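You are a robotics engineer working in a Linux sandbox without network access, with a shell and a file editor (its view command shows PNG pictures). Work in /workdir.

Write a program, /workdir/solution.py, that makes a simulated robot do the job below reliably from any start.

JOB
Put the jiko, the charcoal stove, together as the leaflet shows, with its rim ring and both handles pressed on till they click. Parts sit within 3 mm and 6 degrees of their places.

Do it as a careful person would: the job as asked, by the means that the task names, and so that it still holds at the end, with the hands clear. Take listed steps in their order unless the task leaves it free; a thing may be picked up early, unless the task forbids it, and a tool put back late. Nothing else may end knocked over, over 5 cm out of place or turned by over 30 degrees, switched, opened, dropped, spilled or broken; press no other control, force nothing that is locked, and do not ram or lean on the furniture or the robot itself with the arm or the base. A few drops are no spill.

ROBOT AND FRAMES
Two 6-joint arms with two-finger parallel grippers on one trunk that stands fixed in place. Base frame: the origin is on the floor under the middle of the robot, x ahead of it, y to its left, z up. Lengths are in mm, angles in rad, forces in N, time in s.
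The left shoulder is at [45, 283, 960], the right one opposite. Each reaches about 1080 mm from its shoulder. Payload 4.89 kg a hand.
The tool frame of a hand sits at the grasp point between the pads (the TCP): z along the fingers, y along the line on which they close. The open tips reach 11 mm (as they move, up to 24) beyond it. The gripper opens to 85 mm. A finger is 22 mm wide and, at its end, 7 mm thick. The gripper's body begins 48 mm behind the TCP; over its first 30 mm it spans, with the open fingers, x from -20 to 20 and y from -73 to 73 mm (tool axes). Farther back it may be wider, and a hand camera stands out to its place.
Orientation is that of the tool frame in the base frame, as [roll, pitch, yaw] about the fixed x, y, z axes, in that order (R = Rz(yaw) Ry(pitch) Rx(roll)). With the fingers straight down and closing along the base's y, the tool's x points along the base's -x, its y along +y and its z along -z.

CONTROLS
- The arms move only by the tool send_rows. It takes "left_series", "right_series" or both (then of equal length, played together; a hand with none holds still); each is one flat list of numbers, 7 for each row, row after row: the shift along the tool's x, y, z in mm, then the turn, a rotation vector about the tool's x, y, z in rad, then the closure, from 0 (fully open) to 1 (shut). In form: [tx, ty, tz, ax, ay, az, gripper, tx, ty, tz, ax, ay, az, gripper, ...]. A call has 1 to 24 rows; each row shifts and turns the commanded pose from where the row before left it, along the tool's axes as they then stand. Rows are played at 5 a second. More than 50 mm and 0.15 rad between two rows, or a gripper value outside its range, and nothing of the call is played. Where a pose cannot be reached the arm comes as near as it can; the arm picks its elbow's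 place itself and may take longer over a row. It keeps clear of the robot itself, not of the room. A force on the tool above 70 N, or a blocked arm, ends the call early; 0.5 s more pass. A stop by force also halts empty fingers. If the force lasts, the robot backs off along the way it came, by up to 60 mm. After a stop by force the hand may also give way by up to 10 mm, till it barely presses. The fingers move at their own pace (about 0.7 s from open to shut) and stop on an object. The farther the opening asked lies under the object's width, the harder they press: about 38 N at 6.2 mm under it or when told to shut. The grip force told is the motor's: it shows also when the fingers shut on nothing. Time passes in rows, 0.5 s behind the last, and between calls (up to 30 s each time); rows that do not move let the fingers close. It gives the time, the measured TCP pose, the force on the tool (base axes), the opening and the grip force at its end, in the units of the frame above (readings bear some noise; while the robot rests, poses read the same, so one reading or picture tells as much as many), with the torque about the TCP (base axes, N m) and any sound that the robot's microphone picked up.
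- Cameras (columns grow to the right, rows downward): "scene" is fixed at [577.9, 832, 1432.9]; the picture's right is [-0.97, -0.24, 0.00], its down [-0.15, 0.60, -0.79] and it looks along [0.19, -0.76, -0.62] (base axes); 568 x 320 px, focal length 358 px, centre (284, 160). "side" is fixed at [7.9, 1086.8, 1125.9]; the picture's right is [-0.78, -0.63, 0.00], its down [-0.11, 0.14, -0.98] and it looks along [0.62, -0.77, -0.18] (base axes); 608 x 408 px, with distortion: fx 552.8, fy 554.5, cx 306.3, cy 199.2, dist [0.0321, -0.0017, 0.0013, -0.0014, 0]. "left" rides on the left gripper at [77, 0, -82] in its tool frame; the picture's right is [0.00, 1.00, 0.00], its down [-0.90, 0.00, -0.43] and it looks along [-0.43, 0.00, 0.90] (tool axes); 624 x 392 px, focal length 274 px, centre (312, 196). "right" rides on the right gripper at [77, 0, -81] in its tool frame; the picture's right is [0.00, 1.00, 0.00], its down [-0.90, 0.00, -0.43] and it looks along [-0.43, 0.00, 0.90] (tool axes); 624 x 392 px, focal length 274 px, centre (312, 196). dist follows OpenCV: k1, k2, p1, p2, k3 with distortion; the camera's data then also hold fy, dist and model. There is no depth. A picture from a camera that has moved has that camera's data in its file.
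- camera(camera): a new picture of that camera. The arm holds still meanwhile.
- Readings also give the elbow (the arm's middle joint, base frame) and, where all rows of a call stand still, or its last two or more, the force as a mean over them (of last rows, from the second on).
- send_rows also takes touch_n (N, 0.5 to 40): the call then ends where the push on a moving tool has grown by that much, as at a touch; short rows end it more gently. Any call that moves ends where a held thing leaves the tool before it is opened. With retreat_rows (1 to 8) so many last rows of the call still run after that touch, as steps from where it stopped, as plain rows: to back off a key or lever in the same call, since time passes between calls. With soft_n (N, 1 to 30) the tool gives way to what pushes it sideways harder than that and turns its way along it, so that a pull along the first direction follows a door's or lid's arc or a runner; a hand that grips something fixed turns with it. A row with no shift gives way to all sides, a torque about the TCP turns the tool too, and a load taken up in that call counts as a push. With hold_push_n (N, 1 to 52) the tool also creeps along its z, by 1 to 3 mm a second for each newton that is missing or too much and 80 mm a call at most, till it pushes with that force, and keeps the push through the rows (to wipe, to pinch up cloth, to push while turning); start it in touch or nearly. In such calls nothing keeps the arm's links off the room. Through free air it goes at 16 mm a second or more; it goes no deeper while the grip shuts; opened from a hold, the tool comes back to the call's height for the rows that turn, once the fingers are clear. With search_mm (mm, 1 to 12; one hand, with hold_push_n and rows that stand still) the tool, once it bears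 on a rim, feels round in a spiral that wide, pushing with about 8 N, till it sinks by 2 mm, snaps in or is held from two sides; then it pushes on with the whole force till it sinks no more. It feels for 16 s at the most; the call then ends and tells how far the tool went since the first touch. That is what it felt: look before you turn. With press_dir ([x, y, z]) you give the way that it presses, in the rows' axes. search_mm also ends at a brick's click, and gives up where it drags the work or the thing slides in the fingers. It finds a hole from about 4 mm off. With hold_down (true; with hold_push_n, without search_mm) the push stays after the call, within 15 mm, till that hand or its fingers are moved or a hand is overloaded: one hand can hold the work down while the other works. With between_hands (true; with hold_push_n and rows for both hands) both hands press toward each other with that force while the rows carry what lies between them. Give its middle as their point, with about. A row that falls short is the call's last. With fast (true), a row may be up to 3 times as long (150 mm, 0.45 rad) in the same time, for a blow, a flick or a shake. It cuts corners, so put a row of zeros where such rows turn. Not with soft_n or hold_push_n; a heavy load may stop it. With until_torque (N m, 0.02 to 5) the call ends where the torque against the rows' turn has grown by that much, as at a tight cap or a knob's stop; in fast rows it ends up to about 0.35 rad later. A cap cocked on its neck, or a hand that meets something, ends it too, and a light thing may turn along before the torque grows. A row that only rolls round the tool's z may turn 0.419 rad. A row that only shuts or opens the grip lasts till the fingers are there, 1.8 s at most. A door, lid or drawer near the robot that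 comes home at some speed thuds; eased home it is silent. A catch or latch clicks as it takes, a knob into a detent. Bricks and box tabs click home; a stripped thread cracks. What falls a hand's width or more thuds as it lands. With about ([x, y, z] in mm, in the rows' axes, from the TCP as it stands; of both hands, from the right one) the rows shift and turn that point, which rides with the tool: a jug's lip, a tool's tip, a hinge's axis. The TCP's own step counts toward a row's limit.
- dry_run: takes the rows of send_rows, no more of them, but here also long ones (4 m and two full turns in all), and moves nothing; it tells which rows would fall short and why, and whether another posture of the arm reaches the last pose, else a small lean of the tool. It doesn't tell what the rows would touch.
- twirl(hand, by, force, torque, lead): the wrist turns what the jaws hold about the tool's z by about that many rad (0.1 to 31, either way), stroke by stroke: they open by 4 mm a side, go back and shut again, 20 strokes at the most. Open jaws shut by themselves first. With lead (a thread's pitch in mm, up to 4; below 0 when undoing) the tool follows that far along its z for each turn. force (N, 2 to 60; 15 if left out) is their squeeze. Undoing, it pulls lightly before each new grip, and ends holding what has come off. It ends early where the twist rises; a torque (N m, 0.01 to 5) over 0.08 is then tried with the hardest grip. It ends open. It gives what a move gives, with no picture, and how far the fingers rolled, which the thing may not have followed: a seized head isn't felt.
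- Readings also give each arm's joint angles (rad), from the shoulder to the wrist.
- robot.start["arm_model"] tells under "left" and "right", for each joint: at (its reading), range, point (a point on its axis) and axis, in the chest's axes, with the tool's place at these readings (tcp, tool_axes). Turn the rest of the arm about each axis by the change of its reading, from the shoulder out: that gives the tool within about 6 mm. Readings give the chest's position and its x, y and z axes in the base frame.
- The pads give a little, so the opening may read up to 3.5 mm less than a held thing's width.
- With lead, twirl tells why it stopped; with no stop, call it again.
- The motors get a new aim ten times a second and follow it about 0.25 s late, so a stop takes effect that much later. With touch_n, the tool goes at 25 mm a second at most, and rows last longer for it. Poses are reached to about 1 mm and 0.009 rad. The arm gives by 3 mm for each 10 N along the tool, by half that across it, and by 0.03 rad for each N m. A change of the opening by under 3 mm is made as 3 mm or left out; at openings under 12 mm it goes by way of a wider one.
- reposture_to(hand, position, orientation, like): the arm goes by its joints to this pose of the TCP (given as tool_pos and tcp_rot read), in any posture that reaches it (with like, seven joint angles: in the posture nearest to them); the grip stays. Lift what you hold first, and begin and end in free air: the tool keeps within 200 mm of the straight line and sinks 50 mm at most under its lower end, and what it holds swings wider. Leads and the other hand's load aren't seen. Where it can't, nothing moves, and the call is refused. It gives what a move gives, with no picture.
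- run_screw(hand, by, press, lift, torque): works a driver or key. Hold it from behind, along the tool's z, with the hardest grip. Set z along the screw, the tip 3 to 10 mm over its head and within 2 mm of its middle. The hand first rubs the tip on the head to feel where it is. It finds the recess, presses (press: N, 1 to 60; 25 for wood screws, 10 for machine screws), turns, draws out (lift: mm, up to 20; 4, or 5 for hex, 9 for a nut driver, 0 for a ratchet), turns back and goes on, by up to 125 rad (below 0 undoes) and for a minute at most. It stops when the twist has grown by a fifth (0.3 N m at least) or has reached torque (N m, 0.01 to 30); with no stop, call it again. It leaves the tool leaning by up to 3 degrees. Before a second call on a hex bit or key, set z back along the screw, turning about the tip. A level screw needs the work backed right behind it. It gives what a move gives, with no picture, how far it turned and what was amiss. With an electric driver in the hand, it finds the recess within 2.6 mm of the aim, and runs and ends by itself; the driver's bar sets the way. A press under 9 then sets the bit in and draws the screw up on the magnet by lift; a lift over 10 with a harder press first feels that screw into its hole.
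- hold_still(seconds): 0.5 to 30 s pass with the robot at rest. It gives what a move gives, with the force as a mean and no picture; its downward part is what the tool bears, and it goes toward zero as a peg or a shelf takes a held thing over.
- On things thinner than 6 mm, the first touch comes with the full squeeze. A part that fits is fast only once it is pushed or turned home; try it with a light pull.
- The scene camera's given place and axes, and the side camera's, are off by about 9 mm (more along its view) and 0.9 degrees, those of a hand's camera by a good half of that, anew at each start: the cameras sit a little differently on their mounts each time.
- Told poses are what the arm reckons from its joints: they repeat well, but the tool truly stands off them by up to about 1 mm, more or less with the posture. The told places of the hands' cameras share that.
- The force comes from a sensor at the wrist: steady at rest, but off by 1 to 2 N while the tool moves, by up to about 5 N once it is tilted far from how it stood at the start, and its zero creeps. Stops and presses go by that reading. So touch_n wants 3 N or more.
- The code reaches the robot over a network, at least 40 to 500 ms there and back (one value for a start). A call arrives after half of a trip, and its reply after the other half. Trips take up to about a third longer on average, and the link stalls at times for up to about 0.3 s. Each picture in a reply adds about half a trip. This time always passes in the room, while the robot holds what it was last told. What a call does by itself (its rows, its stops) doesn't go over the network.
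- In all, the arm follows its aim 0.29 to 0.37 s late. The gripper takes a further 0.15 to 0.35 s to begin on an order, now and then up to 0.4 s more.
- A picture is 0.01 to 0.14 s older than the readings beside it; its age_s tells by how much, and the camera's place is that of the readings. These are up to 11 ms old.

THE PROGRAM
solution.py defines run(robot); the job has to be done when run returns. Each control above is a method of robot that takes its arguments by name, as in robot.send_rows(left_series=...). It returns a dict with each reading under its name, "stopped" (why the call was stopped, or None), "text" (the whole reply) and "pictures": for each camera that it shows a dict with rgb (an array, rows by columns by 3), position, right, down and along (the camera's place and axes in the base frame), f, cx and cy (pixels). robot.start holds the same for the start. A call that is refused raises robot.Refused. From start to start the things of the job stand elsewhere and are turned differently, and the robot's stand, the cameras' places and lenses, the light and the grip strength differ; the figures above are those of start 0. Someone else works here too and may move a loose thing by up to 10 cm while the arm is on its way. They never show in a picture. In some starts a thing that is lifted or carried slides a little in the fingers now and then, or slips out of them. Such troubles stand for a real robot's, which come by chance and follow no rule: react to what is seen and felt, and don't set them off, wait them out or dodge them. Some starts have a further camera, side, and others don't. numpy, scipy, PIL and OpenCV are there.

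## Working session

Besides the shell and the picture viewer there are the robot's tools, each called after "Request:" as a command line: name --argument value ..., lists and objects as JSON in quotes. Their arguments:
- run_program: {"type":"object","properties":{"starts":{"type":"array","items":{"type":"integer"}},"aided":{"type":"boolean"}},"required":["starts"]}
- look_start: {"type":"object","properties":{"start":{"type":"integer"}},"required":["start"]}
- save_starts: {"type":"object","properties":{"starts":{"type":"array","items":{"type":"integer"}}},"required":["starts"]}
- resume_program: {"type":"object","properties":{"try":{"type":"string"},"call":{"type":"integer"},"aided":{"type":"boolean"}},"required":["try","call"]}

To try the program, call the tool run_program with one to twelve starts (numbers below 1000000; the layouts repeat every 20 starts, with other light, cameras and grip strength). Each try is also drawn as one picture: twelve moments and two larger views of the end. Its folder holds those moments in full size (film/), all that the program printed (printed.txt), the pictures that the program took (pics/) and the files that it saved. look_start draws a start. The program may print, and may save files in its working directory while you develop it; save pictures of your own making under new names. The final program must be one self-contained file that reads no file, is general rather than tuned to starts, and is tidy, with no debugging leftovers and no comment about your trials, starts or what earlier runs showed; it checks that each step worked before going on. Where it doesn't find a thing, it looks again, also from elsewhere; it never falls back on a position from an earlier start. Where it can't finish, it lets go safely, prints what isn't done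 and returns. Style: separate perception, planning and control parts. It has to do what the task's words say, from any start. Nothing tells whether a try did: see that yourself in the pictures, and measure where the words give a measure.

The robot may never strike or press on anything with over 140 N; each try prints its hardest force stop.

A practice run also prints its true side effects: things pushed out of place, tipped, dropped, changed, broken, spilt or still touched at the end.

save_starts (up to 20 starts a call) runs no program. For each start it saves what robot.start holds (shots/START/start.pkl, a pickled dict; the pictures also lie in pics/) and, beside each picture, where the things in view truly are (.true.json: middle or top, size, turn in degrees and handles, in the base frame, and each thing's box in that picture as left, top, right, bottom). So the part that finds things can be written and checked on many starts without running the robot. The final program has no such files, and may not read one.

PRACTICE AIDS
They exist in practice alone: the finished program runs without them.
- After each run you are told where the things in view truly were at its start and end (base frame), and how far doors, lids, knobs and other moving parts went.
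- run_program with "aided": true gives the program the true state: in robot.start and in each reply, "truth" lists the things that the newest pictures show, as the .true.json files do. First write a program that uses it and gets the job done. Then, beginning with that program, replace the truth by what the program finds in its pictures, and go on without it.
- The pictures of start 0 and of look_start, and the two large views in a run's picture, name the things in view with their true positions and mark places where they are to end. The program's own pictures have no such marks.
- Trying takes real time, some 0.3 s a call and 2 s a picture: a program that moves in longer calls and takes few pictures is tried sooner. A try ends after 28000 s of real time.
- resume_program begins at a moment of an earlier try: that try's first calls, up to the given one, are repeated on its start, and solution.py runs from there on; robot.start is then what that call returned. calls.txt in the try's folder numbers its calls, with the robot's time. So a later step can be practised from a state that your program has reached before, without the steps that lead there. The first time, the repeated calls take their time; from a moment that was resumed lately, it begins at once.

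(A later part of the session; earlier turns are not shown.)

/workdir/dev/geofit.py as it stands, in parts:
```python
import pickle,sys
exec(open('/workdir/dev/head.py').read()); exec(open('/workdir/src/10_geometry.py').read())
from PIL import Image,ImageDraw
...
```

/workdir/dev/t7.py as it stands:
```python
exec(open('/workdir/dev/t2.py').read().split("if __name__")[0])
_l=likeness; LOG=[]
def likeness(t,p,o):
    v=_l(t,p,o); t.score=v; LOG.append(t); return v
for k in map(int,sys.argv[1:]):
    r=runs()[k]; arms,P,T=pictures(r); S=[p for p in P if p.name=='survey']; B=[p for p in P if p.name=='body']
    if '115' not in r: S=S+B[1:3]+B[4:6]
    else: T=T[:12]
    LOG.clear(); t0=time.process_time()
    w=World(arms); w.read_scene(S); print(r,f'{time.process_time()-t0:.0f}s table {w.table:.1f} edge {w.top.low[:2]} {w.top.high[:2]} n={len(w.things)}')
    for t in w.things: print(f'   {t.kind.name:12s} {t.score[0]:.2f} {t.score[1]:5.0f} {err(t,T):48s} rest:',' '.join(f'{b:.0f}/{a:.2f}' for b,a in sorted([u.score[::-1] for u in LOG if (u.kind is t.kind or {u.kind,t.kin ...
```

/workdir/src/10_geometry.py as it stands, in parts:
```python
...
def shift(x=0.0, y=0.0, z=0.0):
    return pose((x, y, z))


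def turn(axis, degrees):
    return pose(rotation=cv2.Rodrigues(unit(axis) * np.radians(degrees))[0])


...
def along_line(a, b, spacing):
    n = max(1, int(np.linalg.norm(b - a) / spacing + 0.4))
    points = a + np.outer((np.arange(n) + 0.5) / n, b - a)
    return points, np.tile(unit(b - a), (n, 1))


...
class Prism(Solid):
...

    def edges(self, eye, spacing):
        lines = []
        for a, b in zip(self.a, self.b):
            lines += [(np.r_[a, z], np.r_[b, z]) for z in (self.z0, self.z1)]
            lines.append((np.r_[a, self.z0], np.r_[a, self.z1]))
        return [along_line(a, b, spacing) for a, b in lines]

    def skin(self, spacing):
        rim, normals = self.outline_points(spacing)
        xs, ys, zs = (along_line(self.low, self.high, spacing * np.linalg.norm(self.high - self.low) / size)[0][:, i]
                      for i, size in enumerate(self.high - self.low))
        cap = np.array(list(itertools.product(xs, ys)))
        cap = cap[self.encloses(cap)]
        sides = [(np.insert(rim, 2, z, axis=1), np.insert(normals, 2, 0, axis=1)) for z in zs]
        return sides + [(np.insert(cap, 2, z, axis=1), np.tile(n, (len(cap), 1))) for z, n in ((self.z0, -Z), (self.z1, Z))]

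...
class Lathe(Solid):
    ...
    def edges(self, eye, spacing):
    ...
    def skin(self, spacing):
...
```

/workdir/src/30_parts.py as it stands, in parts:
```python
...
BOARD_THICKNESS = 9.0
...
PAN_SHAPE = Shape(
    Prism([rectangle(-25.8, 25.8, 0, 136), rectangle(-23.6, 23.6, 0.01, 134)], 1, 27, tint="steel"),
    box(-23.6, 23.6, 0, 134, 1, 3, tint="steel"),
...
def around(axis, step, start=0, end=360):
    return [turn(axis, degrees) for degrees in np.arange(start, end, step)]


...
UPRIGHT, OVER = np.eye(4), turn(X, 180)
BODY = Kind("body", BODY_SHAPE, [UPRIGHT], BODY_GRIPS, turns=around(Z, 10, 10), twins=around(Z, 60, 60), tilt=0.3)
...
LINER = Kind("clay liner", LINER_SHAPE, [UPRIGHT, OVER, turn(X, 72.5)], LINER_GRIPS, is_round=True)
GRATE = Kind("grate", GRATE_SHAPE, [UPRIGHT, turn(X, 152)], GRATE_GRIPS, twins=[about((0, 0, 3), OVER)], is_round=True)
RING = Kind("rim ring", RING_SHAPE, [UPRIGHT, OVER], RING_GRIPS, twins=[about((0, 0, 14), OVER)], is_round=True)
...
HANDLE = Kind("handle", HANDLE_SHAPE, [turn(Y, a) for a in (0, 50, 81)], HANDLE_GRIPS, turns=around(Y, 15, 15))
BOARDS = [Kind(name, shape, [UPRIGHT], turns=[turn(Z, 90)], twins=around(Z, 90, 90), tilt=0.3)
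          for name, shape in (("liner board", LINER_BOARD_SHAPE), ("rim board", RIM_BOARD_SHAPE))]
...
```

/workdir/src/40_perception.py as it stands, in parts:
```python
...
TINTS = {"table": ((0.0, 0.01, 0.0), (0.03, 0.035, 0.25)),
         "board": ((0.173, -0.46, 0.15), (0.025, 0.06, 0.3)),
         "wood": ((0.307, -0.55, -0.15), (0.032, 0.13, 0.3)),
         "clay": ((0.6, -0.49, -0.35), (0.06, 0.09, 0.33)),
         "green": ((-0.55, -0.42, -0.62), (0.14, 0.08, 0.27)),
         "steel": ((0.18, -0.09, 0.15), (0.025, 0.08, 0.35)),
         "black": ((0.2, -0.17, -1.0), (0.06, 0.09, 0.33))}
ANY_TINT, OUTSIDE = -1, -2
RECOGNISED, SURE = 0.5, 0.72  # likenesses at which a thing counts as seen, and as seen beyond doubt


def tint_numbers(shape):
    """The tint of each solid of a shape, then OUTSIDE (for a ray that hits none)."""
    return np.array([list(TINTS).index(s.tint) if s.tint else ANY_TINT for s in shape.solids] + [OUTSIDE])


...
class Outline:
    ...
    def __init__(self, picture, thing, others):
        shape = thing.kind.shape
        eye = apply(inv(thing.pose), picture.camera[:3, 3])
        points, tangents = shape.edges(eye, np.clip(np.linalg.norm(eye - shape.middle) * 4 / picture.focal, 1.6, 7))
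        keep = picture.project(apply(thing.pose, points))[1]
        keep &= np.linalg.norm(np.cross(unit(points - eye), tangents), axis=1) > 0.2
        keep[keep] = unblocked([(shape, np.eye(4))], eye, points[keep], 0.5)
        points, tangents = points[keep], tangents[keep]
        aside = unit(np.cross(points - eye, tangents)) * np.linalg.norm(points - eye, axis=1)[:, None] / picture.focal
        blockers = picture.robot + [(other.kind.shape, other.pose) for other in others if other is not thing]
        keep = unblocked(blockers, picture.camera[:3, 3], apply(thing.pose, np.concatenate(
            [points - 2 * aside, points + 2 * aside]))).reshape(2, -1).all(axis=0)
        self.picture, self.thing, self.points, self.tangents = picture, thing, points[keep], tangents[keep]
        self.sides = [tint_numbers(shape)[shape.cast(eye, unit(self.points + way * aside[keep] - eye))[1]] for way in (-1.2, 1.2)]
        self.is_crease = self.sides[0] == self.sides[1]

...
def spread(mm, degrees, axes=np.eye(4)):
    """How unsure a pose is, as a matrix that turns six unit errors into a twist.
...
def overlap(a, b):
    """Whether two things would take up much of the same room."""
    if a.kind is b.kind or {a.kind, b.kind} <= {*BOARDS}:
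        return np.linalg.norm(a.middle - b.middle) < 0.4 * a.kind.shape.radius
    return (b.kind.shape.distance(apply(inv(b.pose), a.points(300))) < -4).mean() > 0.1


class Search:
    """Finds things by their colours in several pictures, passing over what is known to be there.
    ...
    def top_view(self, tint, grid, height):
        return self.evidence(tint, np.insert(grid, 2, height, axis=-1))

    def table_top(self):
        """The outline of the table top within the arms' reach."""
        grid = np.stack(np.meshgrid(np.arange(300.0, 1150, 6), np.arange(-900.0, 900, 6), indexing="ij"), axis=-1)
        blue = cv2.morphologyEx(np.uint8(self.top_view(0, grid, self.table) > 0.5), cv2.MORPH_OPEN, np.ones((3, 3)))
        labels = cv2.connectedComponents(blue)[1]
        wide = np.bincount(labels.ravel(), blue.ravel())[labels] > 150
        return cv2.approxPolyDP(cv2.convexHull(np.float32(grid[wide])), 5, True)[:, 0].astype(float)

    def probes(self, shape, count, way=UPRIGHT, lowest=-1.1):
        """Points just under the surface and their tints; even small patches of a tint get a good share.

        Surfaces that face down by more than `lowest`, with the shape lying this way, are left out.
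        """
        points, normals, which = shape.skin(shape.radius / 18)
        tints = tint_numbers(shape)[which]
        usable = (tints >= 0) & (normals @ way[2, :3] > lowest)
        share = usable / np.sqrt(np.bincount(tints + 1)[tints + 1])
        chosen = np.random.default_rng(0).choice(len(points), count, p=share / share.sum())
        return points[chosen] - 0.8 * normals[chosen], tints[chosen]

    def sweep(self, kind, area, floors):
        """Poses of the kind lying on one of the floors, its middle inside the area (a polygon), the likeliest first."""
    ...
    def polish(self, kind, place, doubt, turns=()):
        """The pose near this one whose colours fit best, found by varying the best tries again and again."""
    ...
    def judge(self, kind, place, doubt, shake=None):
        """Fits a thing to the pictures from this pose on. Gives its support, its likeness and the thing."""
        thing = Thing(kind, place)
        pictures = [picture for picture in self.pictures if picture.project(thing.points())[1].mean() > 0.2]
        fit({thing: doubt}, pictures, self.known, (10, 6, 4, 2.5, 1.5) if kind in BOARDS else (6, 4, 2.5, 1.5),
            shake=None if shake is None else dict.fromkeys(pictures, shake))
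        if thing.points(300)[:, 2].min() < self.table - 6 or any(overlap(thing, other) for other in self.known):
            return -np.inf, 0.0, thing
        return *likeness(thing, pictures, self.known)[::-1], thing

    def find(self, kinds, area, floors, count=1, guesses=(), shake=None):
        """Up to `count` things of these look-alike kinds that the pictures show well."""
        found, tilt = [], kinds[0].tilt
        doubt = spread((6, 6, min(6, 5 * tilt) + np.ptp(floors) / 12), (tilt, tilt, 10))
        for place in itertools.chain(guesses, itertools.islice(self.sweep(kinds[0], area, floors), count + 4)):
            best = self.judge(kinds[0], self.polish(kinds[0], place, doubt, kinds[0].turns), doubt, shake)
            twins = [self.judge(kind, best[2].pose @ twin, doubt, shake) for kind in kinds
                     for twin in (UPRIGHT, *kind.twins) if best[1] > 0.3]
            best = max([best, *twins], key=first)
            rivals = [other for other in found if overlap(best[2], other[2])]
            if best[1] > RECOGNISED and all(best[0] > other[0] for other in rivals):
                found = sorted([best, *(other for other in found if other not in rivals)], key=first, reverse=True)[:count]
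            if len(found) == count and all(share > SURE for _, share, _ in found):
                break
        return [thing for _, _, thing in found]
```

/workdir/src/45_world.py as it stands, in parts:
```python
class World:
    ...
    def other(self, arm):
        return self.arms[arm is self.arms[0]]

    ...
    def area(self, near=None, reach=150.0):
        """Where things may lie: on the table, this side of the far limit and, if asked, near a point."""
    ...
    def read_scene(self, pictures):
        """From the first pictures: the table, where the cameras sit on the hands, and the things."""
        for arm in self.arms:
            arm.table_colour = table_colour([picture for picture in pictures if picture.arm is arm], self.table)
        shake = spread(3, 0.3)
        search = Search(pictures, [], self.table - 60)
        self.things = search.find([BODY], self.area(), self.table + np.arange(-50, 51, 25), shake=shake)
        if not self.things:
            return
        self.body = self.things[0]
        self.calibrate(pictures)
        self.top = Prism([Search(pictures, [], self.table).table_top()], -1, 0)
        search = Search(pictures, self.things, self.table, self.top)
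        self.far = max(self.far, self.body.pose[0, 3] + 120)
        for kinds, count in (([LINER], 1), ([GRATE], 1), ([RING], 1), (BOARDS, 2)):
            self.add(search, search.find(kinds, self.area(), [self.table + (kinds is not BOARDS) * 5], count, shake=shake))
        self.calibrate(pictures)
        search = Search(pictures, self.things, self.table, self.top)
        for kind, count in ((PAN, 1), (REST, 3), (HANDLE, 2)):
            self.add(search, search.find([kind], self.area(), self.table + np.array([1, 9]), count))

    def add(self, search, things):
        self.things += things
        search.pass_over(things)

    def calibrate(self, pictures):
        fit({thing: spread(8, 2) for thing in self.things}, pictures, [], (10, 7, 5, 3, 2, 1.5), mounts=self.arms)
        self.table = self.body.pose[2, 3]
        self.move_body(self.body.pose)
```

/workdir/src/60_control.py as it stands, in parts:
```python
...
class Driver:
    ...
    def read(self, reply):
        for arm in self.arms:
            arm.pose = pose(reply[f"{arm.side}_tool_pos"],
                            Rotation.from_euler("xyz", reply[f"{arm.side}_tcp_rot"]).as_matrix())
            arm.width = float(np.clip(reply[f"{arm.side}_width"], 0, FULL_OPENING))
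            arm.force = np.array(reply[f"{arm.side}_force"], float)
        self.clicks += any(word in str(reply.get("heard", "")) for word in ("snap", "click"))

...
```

View /workdir/m.png

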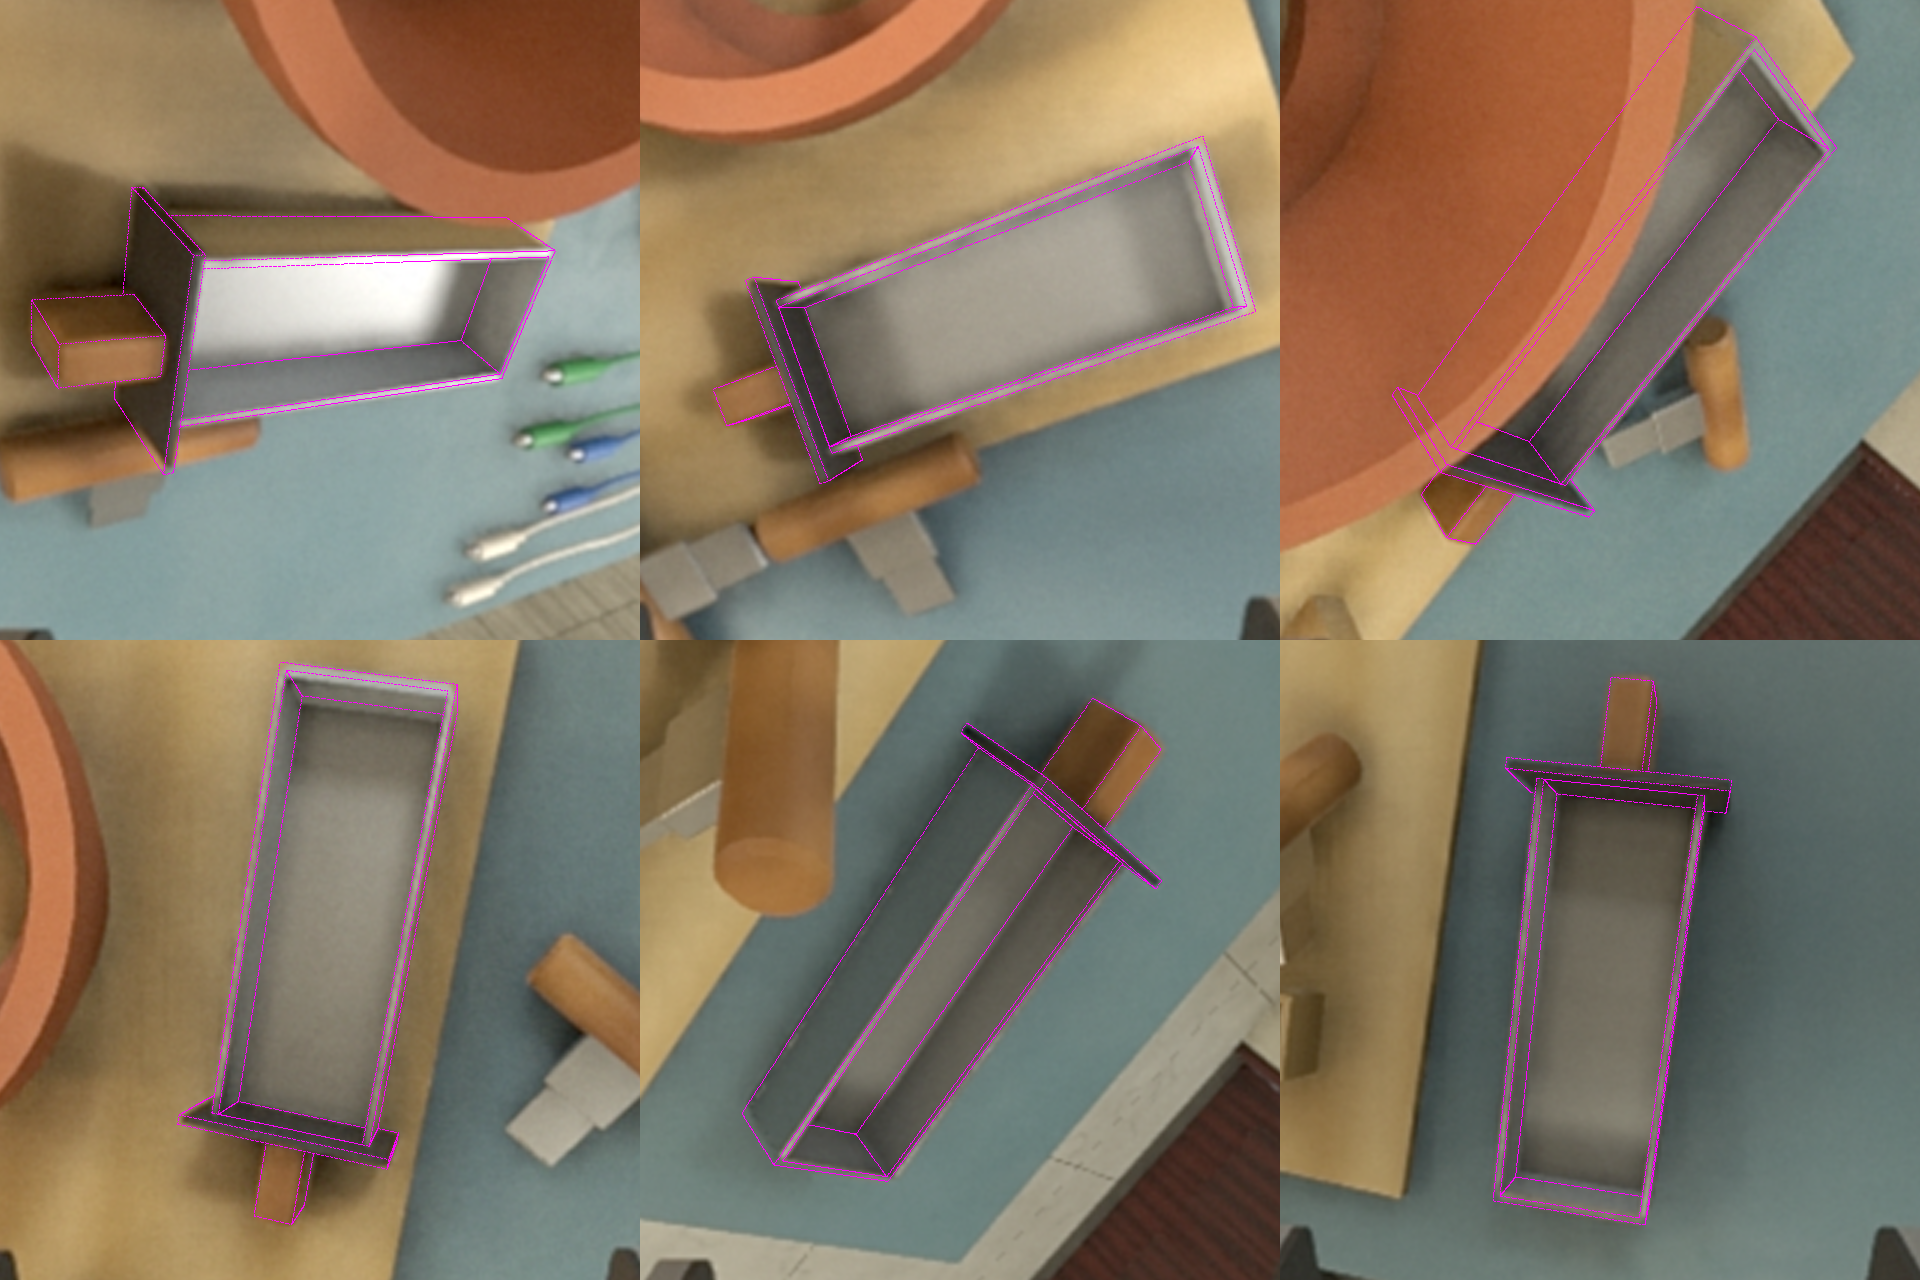

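```bash
cd /workdir; python - <<'E'
p='src/30_parts.py'; s=open(p).read()
s=s.replace('''134)], 1, 27, tint="steel"),''','''134)], 1, 27, tint="mirror"),''').replace("turns=[turn(Z, 90)], twins=around(Z, 90, 90)","twins=around(Z, 90, 90)")
open(p,'w').write(s)
p='src/40_perception.py'; s=open(p).read()
s=s.replace("ANY_TINT, OUTSIDE = -1, -2\n","ANY_TINT, OUTSIDE = -1, -2\nTINT_NUMBERS = {name: number for number, name in enumerate(TINTS)}\n")
s=s.replace("return np.array([list(TINTS).index(s.tint) if s.tint else ANY_TINT for s in shape.solids] + [OUTSIDE])","return np.array([TINT_NUMBERS.get(solid.tint, ANY_TINT) for solid in shape.solids] + [OUTSIDE])")
s=s.replace("self.is_crease = self.sides[0] == self.sides[1]","self.is_crease = ((self.sides[0] == self.sides[1]) | (np.minimum(*self.sides) == ANY_TINT))")
a=s.index("    def table_top("); b=s.index("    def probes(")
s=s[:a]+'''    def patches(self, tint, height, joining):
        """The wide level patches of a tint, each as points; gaps of up to `joining` mm don't part them."""
        grid = np.stack(np.meshgrid(np.arange(300.0, 1150, 4), np.arange(-900.0, 900, 4), indexing="ij"), axis=-1)
        tinted = cv2.morphologyEx(np.uint8(self.top_view(TINT_NUMBERS[tint], grid, height) > 0.45), cv2.MORPH_OPEN, np.ones((3, 3)))
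        labels = cv2.connectedComponents(cv2.dilate(tinted, np.ones((joining // 4 + 1,) * 2)))[1]
        sizes = np.bincount(labels.ravel(), tinted.ravel())
        return [np.float32(grid[(labels == label) & (tinted > 0)]) for label in np.flatnonzero(sizes > 400)]

    def table_top(self):
        """The outline of the table top within the arms' reach."""
        hull = cv2.convexHull(np.concatenate(self.patches("table", self.table, 0)))
        return cv2.approxPolyDP(hull, 5, True)[:, 0].astype(float)

    def boards(self, shake):
        """The boards on which the parts are laid out."""
        rectangles = [cv2.minAreaRect(patch) for patch in self.patches("board", self.table + BOARD_THICKNESS, 60)]
        tries = [max((self.judge(kind, shift(*centre, self.table) @ turn(Z, yaw) @ twin, spread(4, (0.3, 0.3, 3)), shake)
                      for kind in BOARDS for twin in around(Z, 90)), key=first) for centre, _, yaw in rectangles]
        return [thing for _, share, thing in tries if share > RECOGNISED]

'''+s[b:]
s=s.replace("(10, 6, 4, 2.5, 1.5) if kind in BOARDS else (6, 4, 2.5, 1.5),","(6, 4, 2.5, 1.5),")
a=s.index("    def find(")
s=s[:a]+'''    def identify(self, kind, place, doubt, shake=None):
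        """Judges the pose near this one that has the best colours, and its twins; gives the best of them."""
        best = self.judge(kind, self.polish(kind, place, doubt, kind.turns), doubt, shake)
        twins = [self.judge(kind, best[2].pose @ twin, doubt, shake) for twin in (UPRIGHT, *kind.twins) if best[1] > 0.25]
        return max([best, *twins], key=first)

    def find(self, kind, area, floors, count=1, guesses=(), shake=None):
        """Up to `count` things of this kind that the pictures show well."""
        found = []
        doubt = spread((6, 6, min(6, 5 * kind.tilt) + np.ptp(floors) / 12), (kind.tilt, kind.tilt, 10))
        for place in itertools.chain(guesses, itertools.islice(self.sweep(kind, area, floors), count + 4)):
            best = self.identify(kind, place, doubt, shake)
            rivals = [other for other in found if overlap(best[2], other[2])]
            if best[1] > RECOGNISED and all(best[0] > other[0] for other in rivals):
                found = sorted([best, *(other for other in found if other not in rivals)], key=first, reverse=True)[:count]
            if len(found) == count and all(share > SURE for _, share, _ in found):
                break
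        return [thing for _, _, thing in found]


'''
s=s.replace("if a.kind is b.kind or {a.kind, b.kind} <= {*BOARDS}:","if a.kind is b.kind:")
open(p,'w').write(s)
p='src/30_parts.py'; s=open(p).read()
s=s.replace("[UPRIGHT], twins=around(Z, 90, 90), tilt=0.3)","[UPRIGHT], tilt=0.3)")
open(p,'w').write(s)
p='src/45_world.py'; s=open(p).read()
s=s.replace("search.find([BODY],","search.find(BODY,").replace("search.find([kind],","search.find(kind,")
a=s.index("        for kinds, count in"); b=s.index("        self.calibrate(pictures)\n        search = Search(pictures, self.things")
s=s[:a]+'''        for kind in (LINER, GRATE, RING):
            self.add(search, search.find(kind, self.area(), [self.table + 5], shake=shake))
        self.add(search, search.boards(shake))
'''+s[b:]
open(p,'w').write(s)

p='src/10_geometry.py'; s=open(p).read()
a=s.index("    def edges(self, eye, spacing):\n        lines = []"); b=s.index("    def skin(self, spacing):\n        rim, normals")
s=s[:a]+'''    def edges(self, eye, spacing):
        return self.creases(spacing)

    @functools.lru_cache(maxsize=1000)
    def creases(self, spacing):
        lines = []
        for a, b in zip(self.a, self.b):
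            lines += [(np.r_[a, z], np.r_[b, z]) for z in (self.z0, self.z1)]
            lines.append((np.r_[a, self.z0], np.r_[a, self.z1]))
        return [tuple(map(np.concatenate, zip(*(along_line(a, b, spacing) for a, b in lines))))]

'''+s[b:]
open(p,'w').write(s)
p='src/40_perception.py'; s=open(p).read()
s=s.replace("np.clip(np.linalg.norm(eye - shape.middle) * 4 / picture.focal, 1.6, 7))","int(np.clip(np.linalg.norm(eye - shape.middle) * 4 / picture.focal, 2, 7)))")
open(p,'w').write(s)
E
(timeout 570 python dev/t7.py 0 1 2 3 4 5 6 7 > /tmp/a.txt &  timeout 570 python dev/t7.py 8 9 10 11 12 13 14 15 > /tmp/b.txt; wait); cat > dev/flt.py <<'E'
import sys,re,numpy as np
for l in sys.stdin:
    m=re.search(r'([\d.]+) +(-?\d+) \[(.*?)\] yaw (-?\d+) tilt (\d+)/(\d+)',l)
    if not m: print(l,end=''); continue
    e=np.array(m[3].split(),float); y=abs(int(m[4])); 
    if 'handle' in l: y=0
    if np.linalg.norm(e)>3.5 or y>4 or abs(int(m[5])-int(m[6]))>4 or float(m[1])<.65: print(l,end='')
E
cat /tmp/a.txt /tmp/b.txt | python dev/flt.py
```

```text
/workdir/runs/010_start2 12s table 739.9 edge [ 632. -724.] [1148.  588.] n=11
/workdir/runs/010_start10 11s table 740.4 edge [ 580. -628.] [1148.  688.] n=10
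/workdir/runs/010_start13 14s table 739.3 edge [ 580. -676.] [1148.  636.] n=11
   pot rest     0.57    24 [-1.45 -0.74 -7.98] yaw 1 tilt 3/1               rest: 16/0.39 14/0.39 11/0.46
   handle       0.57    22 [ -0.72 -14.38  36.4 ] yaw -180 tilt 139/0       rest: 
/workdir/runs/010_start14 13s table 740.7 edge [ 632. -628.] [1148.  684.] n=12
   handle       0.87    79 [-0.1  -3.87  0.42] yaw -180 tilt 1/7            rest: 
/workdir/runs/011_start103 12s table 740.0 edge [ 584. -728.] [1148.  588.] n=11
   pot rest     0.78    43 [ 0.54  2.78 -2.52] yaw -122 tilt 88/1           rest: 39/0.84 35/0.78 27/0.68
   pot rest     0.51     0 [ 280.13 -540.05  -29.48] yaw 4 tilt 100/1       rest: -4/0.52 -5/0.32
/workdir/runs/011_start104 12s table 741.0 edge [ 584. -676.] [1148.  636.] n=11
   pot rest     0.64    35 [-0.84  0.65  1.63] yaw 0 tilt 1/1               rest: 13/0.57 13/0.53
/workdir/runs/011_start105 13s table 740.5 edge [ 632. -628.] [1148.  688.] n=12
   ash pan      0.70   150 [-2.3   2.16  5.55] yaw 2 tilt 5/0               rest: 18/0.45 -38/0.47 -75/0.47
/workdir/runs/011_start106 11s table 739.8 edge [ 632. -628.] [1148.  684.] n=11
/workdir/runs/011_start107 13s table 739.5 edge [ 632. -776.] [1148.  536.] n=12
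   ash pan      0.82   169 [ 1.19 -1.74 -2.93] yaw -0 tilt 5/6              rest: 79/0.60 77/0.59
   pot rest     0.58    46 [ 0.05  1.54 -1.14] yaw -113 tilt 89/1           rest: 45/0.61 43/0.63 41/0.52
/workdir/runs/011_start108 11s table 740.3 edge [ 636. -676.] [1148.  636.] n=11
   handle       0.78    68 [-1.88 -7.48  1.46] yaw 0 tilt 19/0              rest: 
/workdir/runs/011_start109 13s table 740.2 edge [ 580. -580.] [1148.  736.] n=11
/workdir/runs/011_start112 14s table 740.0 edge [ 580. -728.] [1148.  588.] n=10
/workdir/runs/011_start115 8s table 737.4 edge [ 584. -680.] [1148.  636.] n=11
   grate        0.94   139 [-0.19 -1.09 -4.48] yaw 0 tilt 1/0               rest: 
   ash pan      0.78   242 [ 0.53  0.21 -8.23] yaw -179 tilt 173/4          rest: 201/0.82
   pot rest     0.84    54 [-1.74  0.29 -4.12] yaw 1 tilt 2/1               rest: 41/0.70 31/0.64 3/0.40
   pot rest     0.80    47 [-1.36  0.25 -5.47] yaw 1 tilt 2/1               rest: 36/0.73 28/0.67
   pot rest     0.82    39 [-1.11 -0.05 -4.59] yaw 1 tilt 3/1               rest: 24/0.65 24/0.64 20/0.60
/workdir/runs/011_start116 12s table 740.8 edge [ 636. -628.] [1148.  680.] n=11
/workdir/runs/011_start117 12s table 740.2 edge [ 584. -780.] [1148.  536.] n=11
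/workdir/runs/011_start119 12s table 739.4 edge [ 632. -728.] [1148.  588.] n=12
   handle       0.68    34 [-0.15 25.62 30.54] yaw -179 tilt 126/28         rest: 
```

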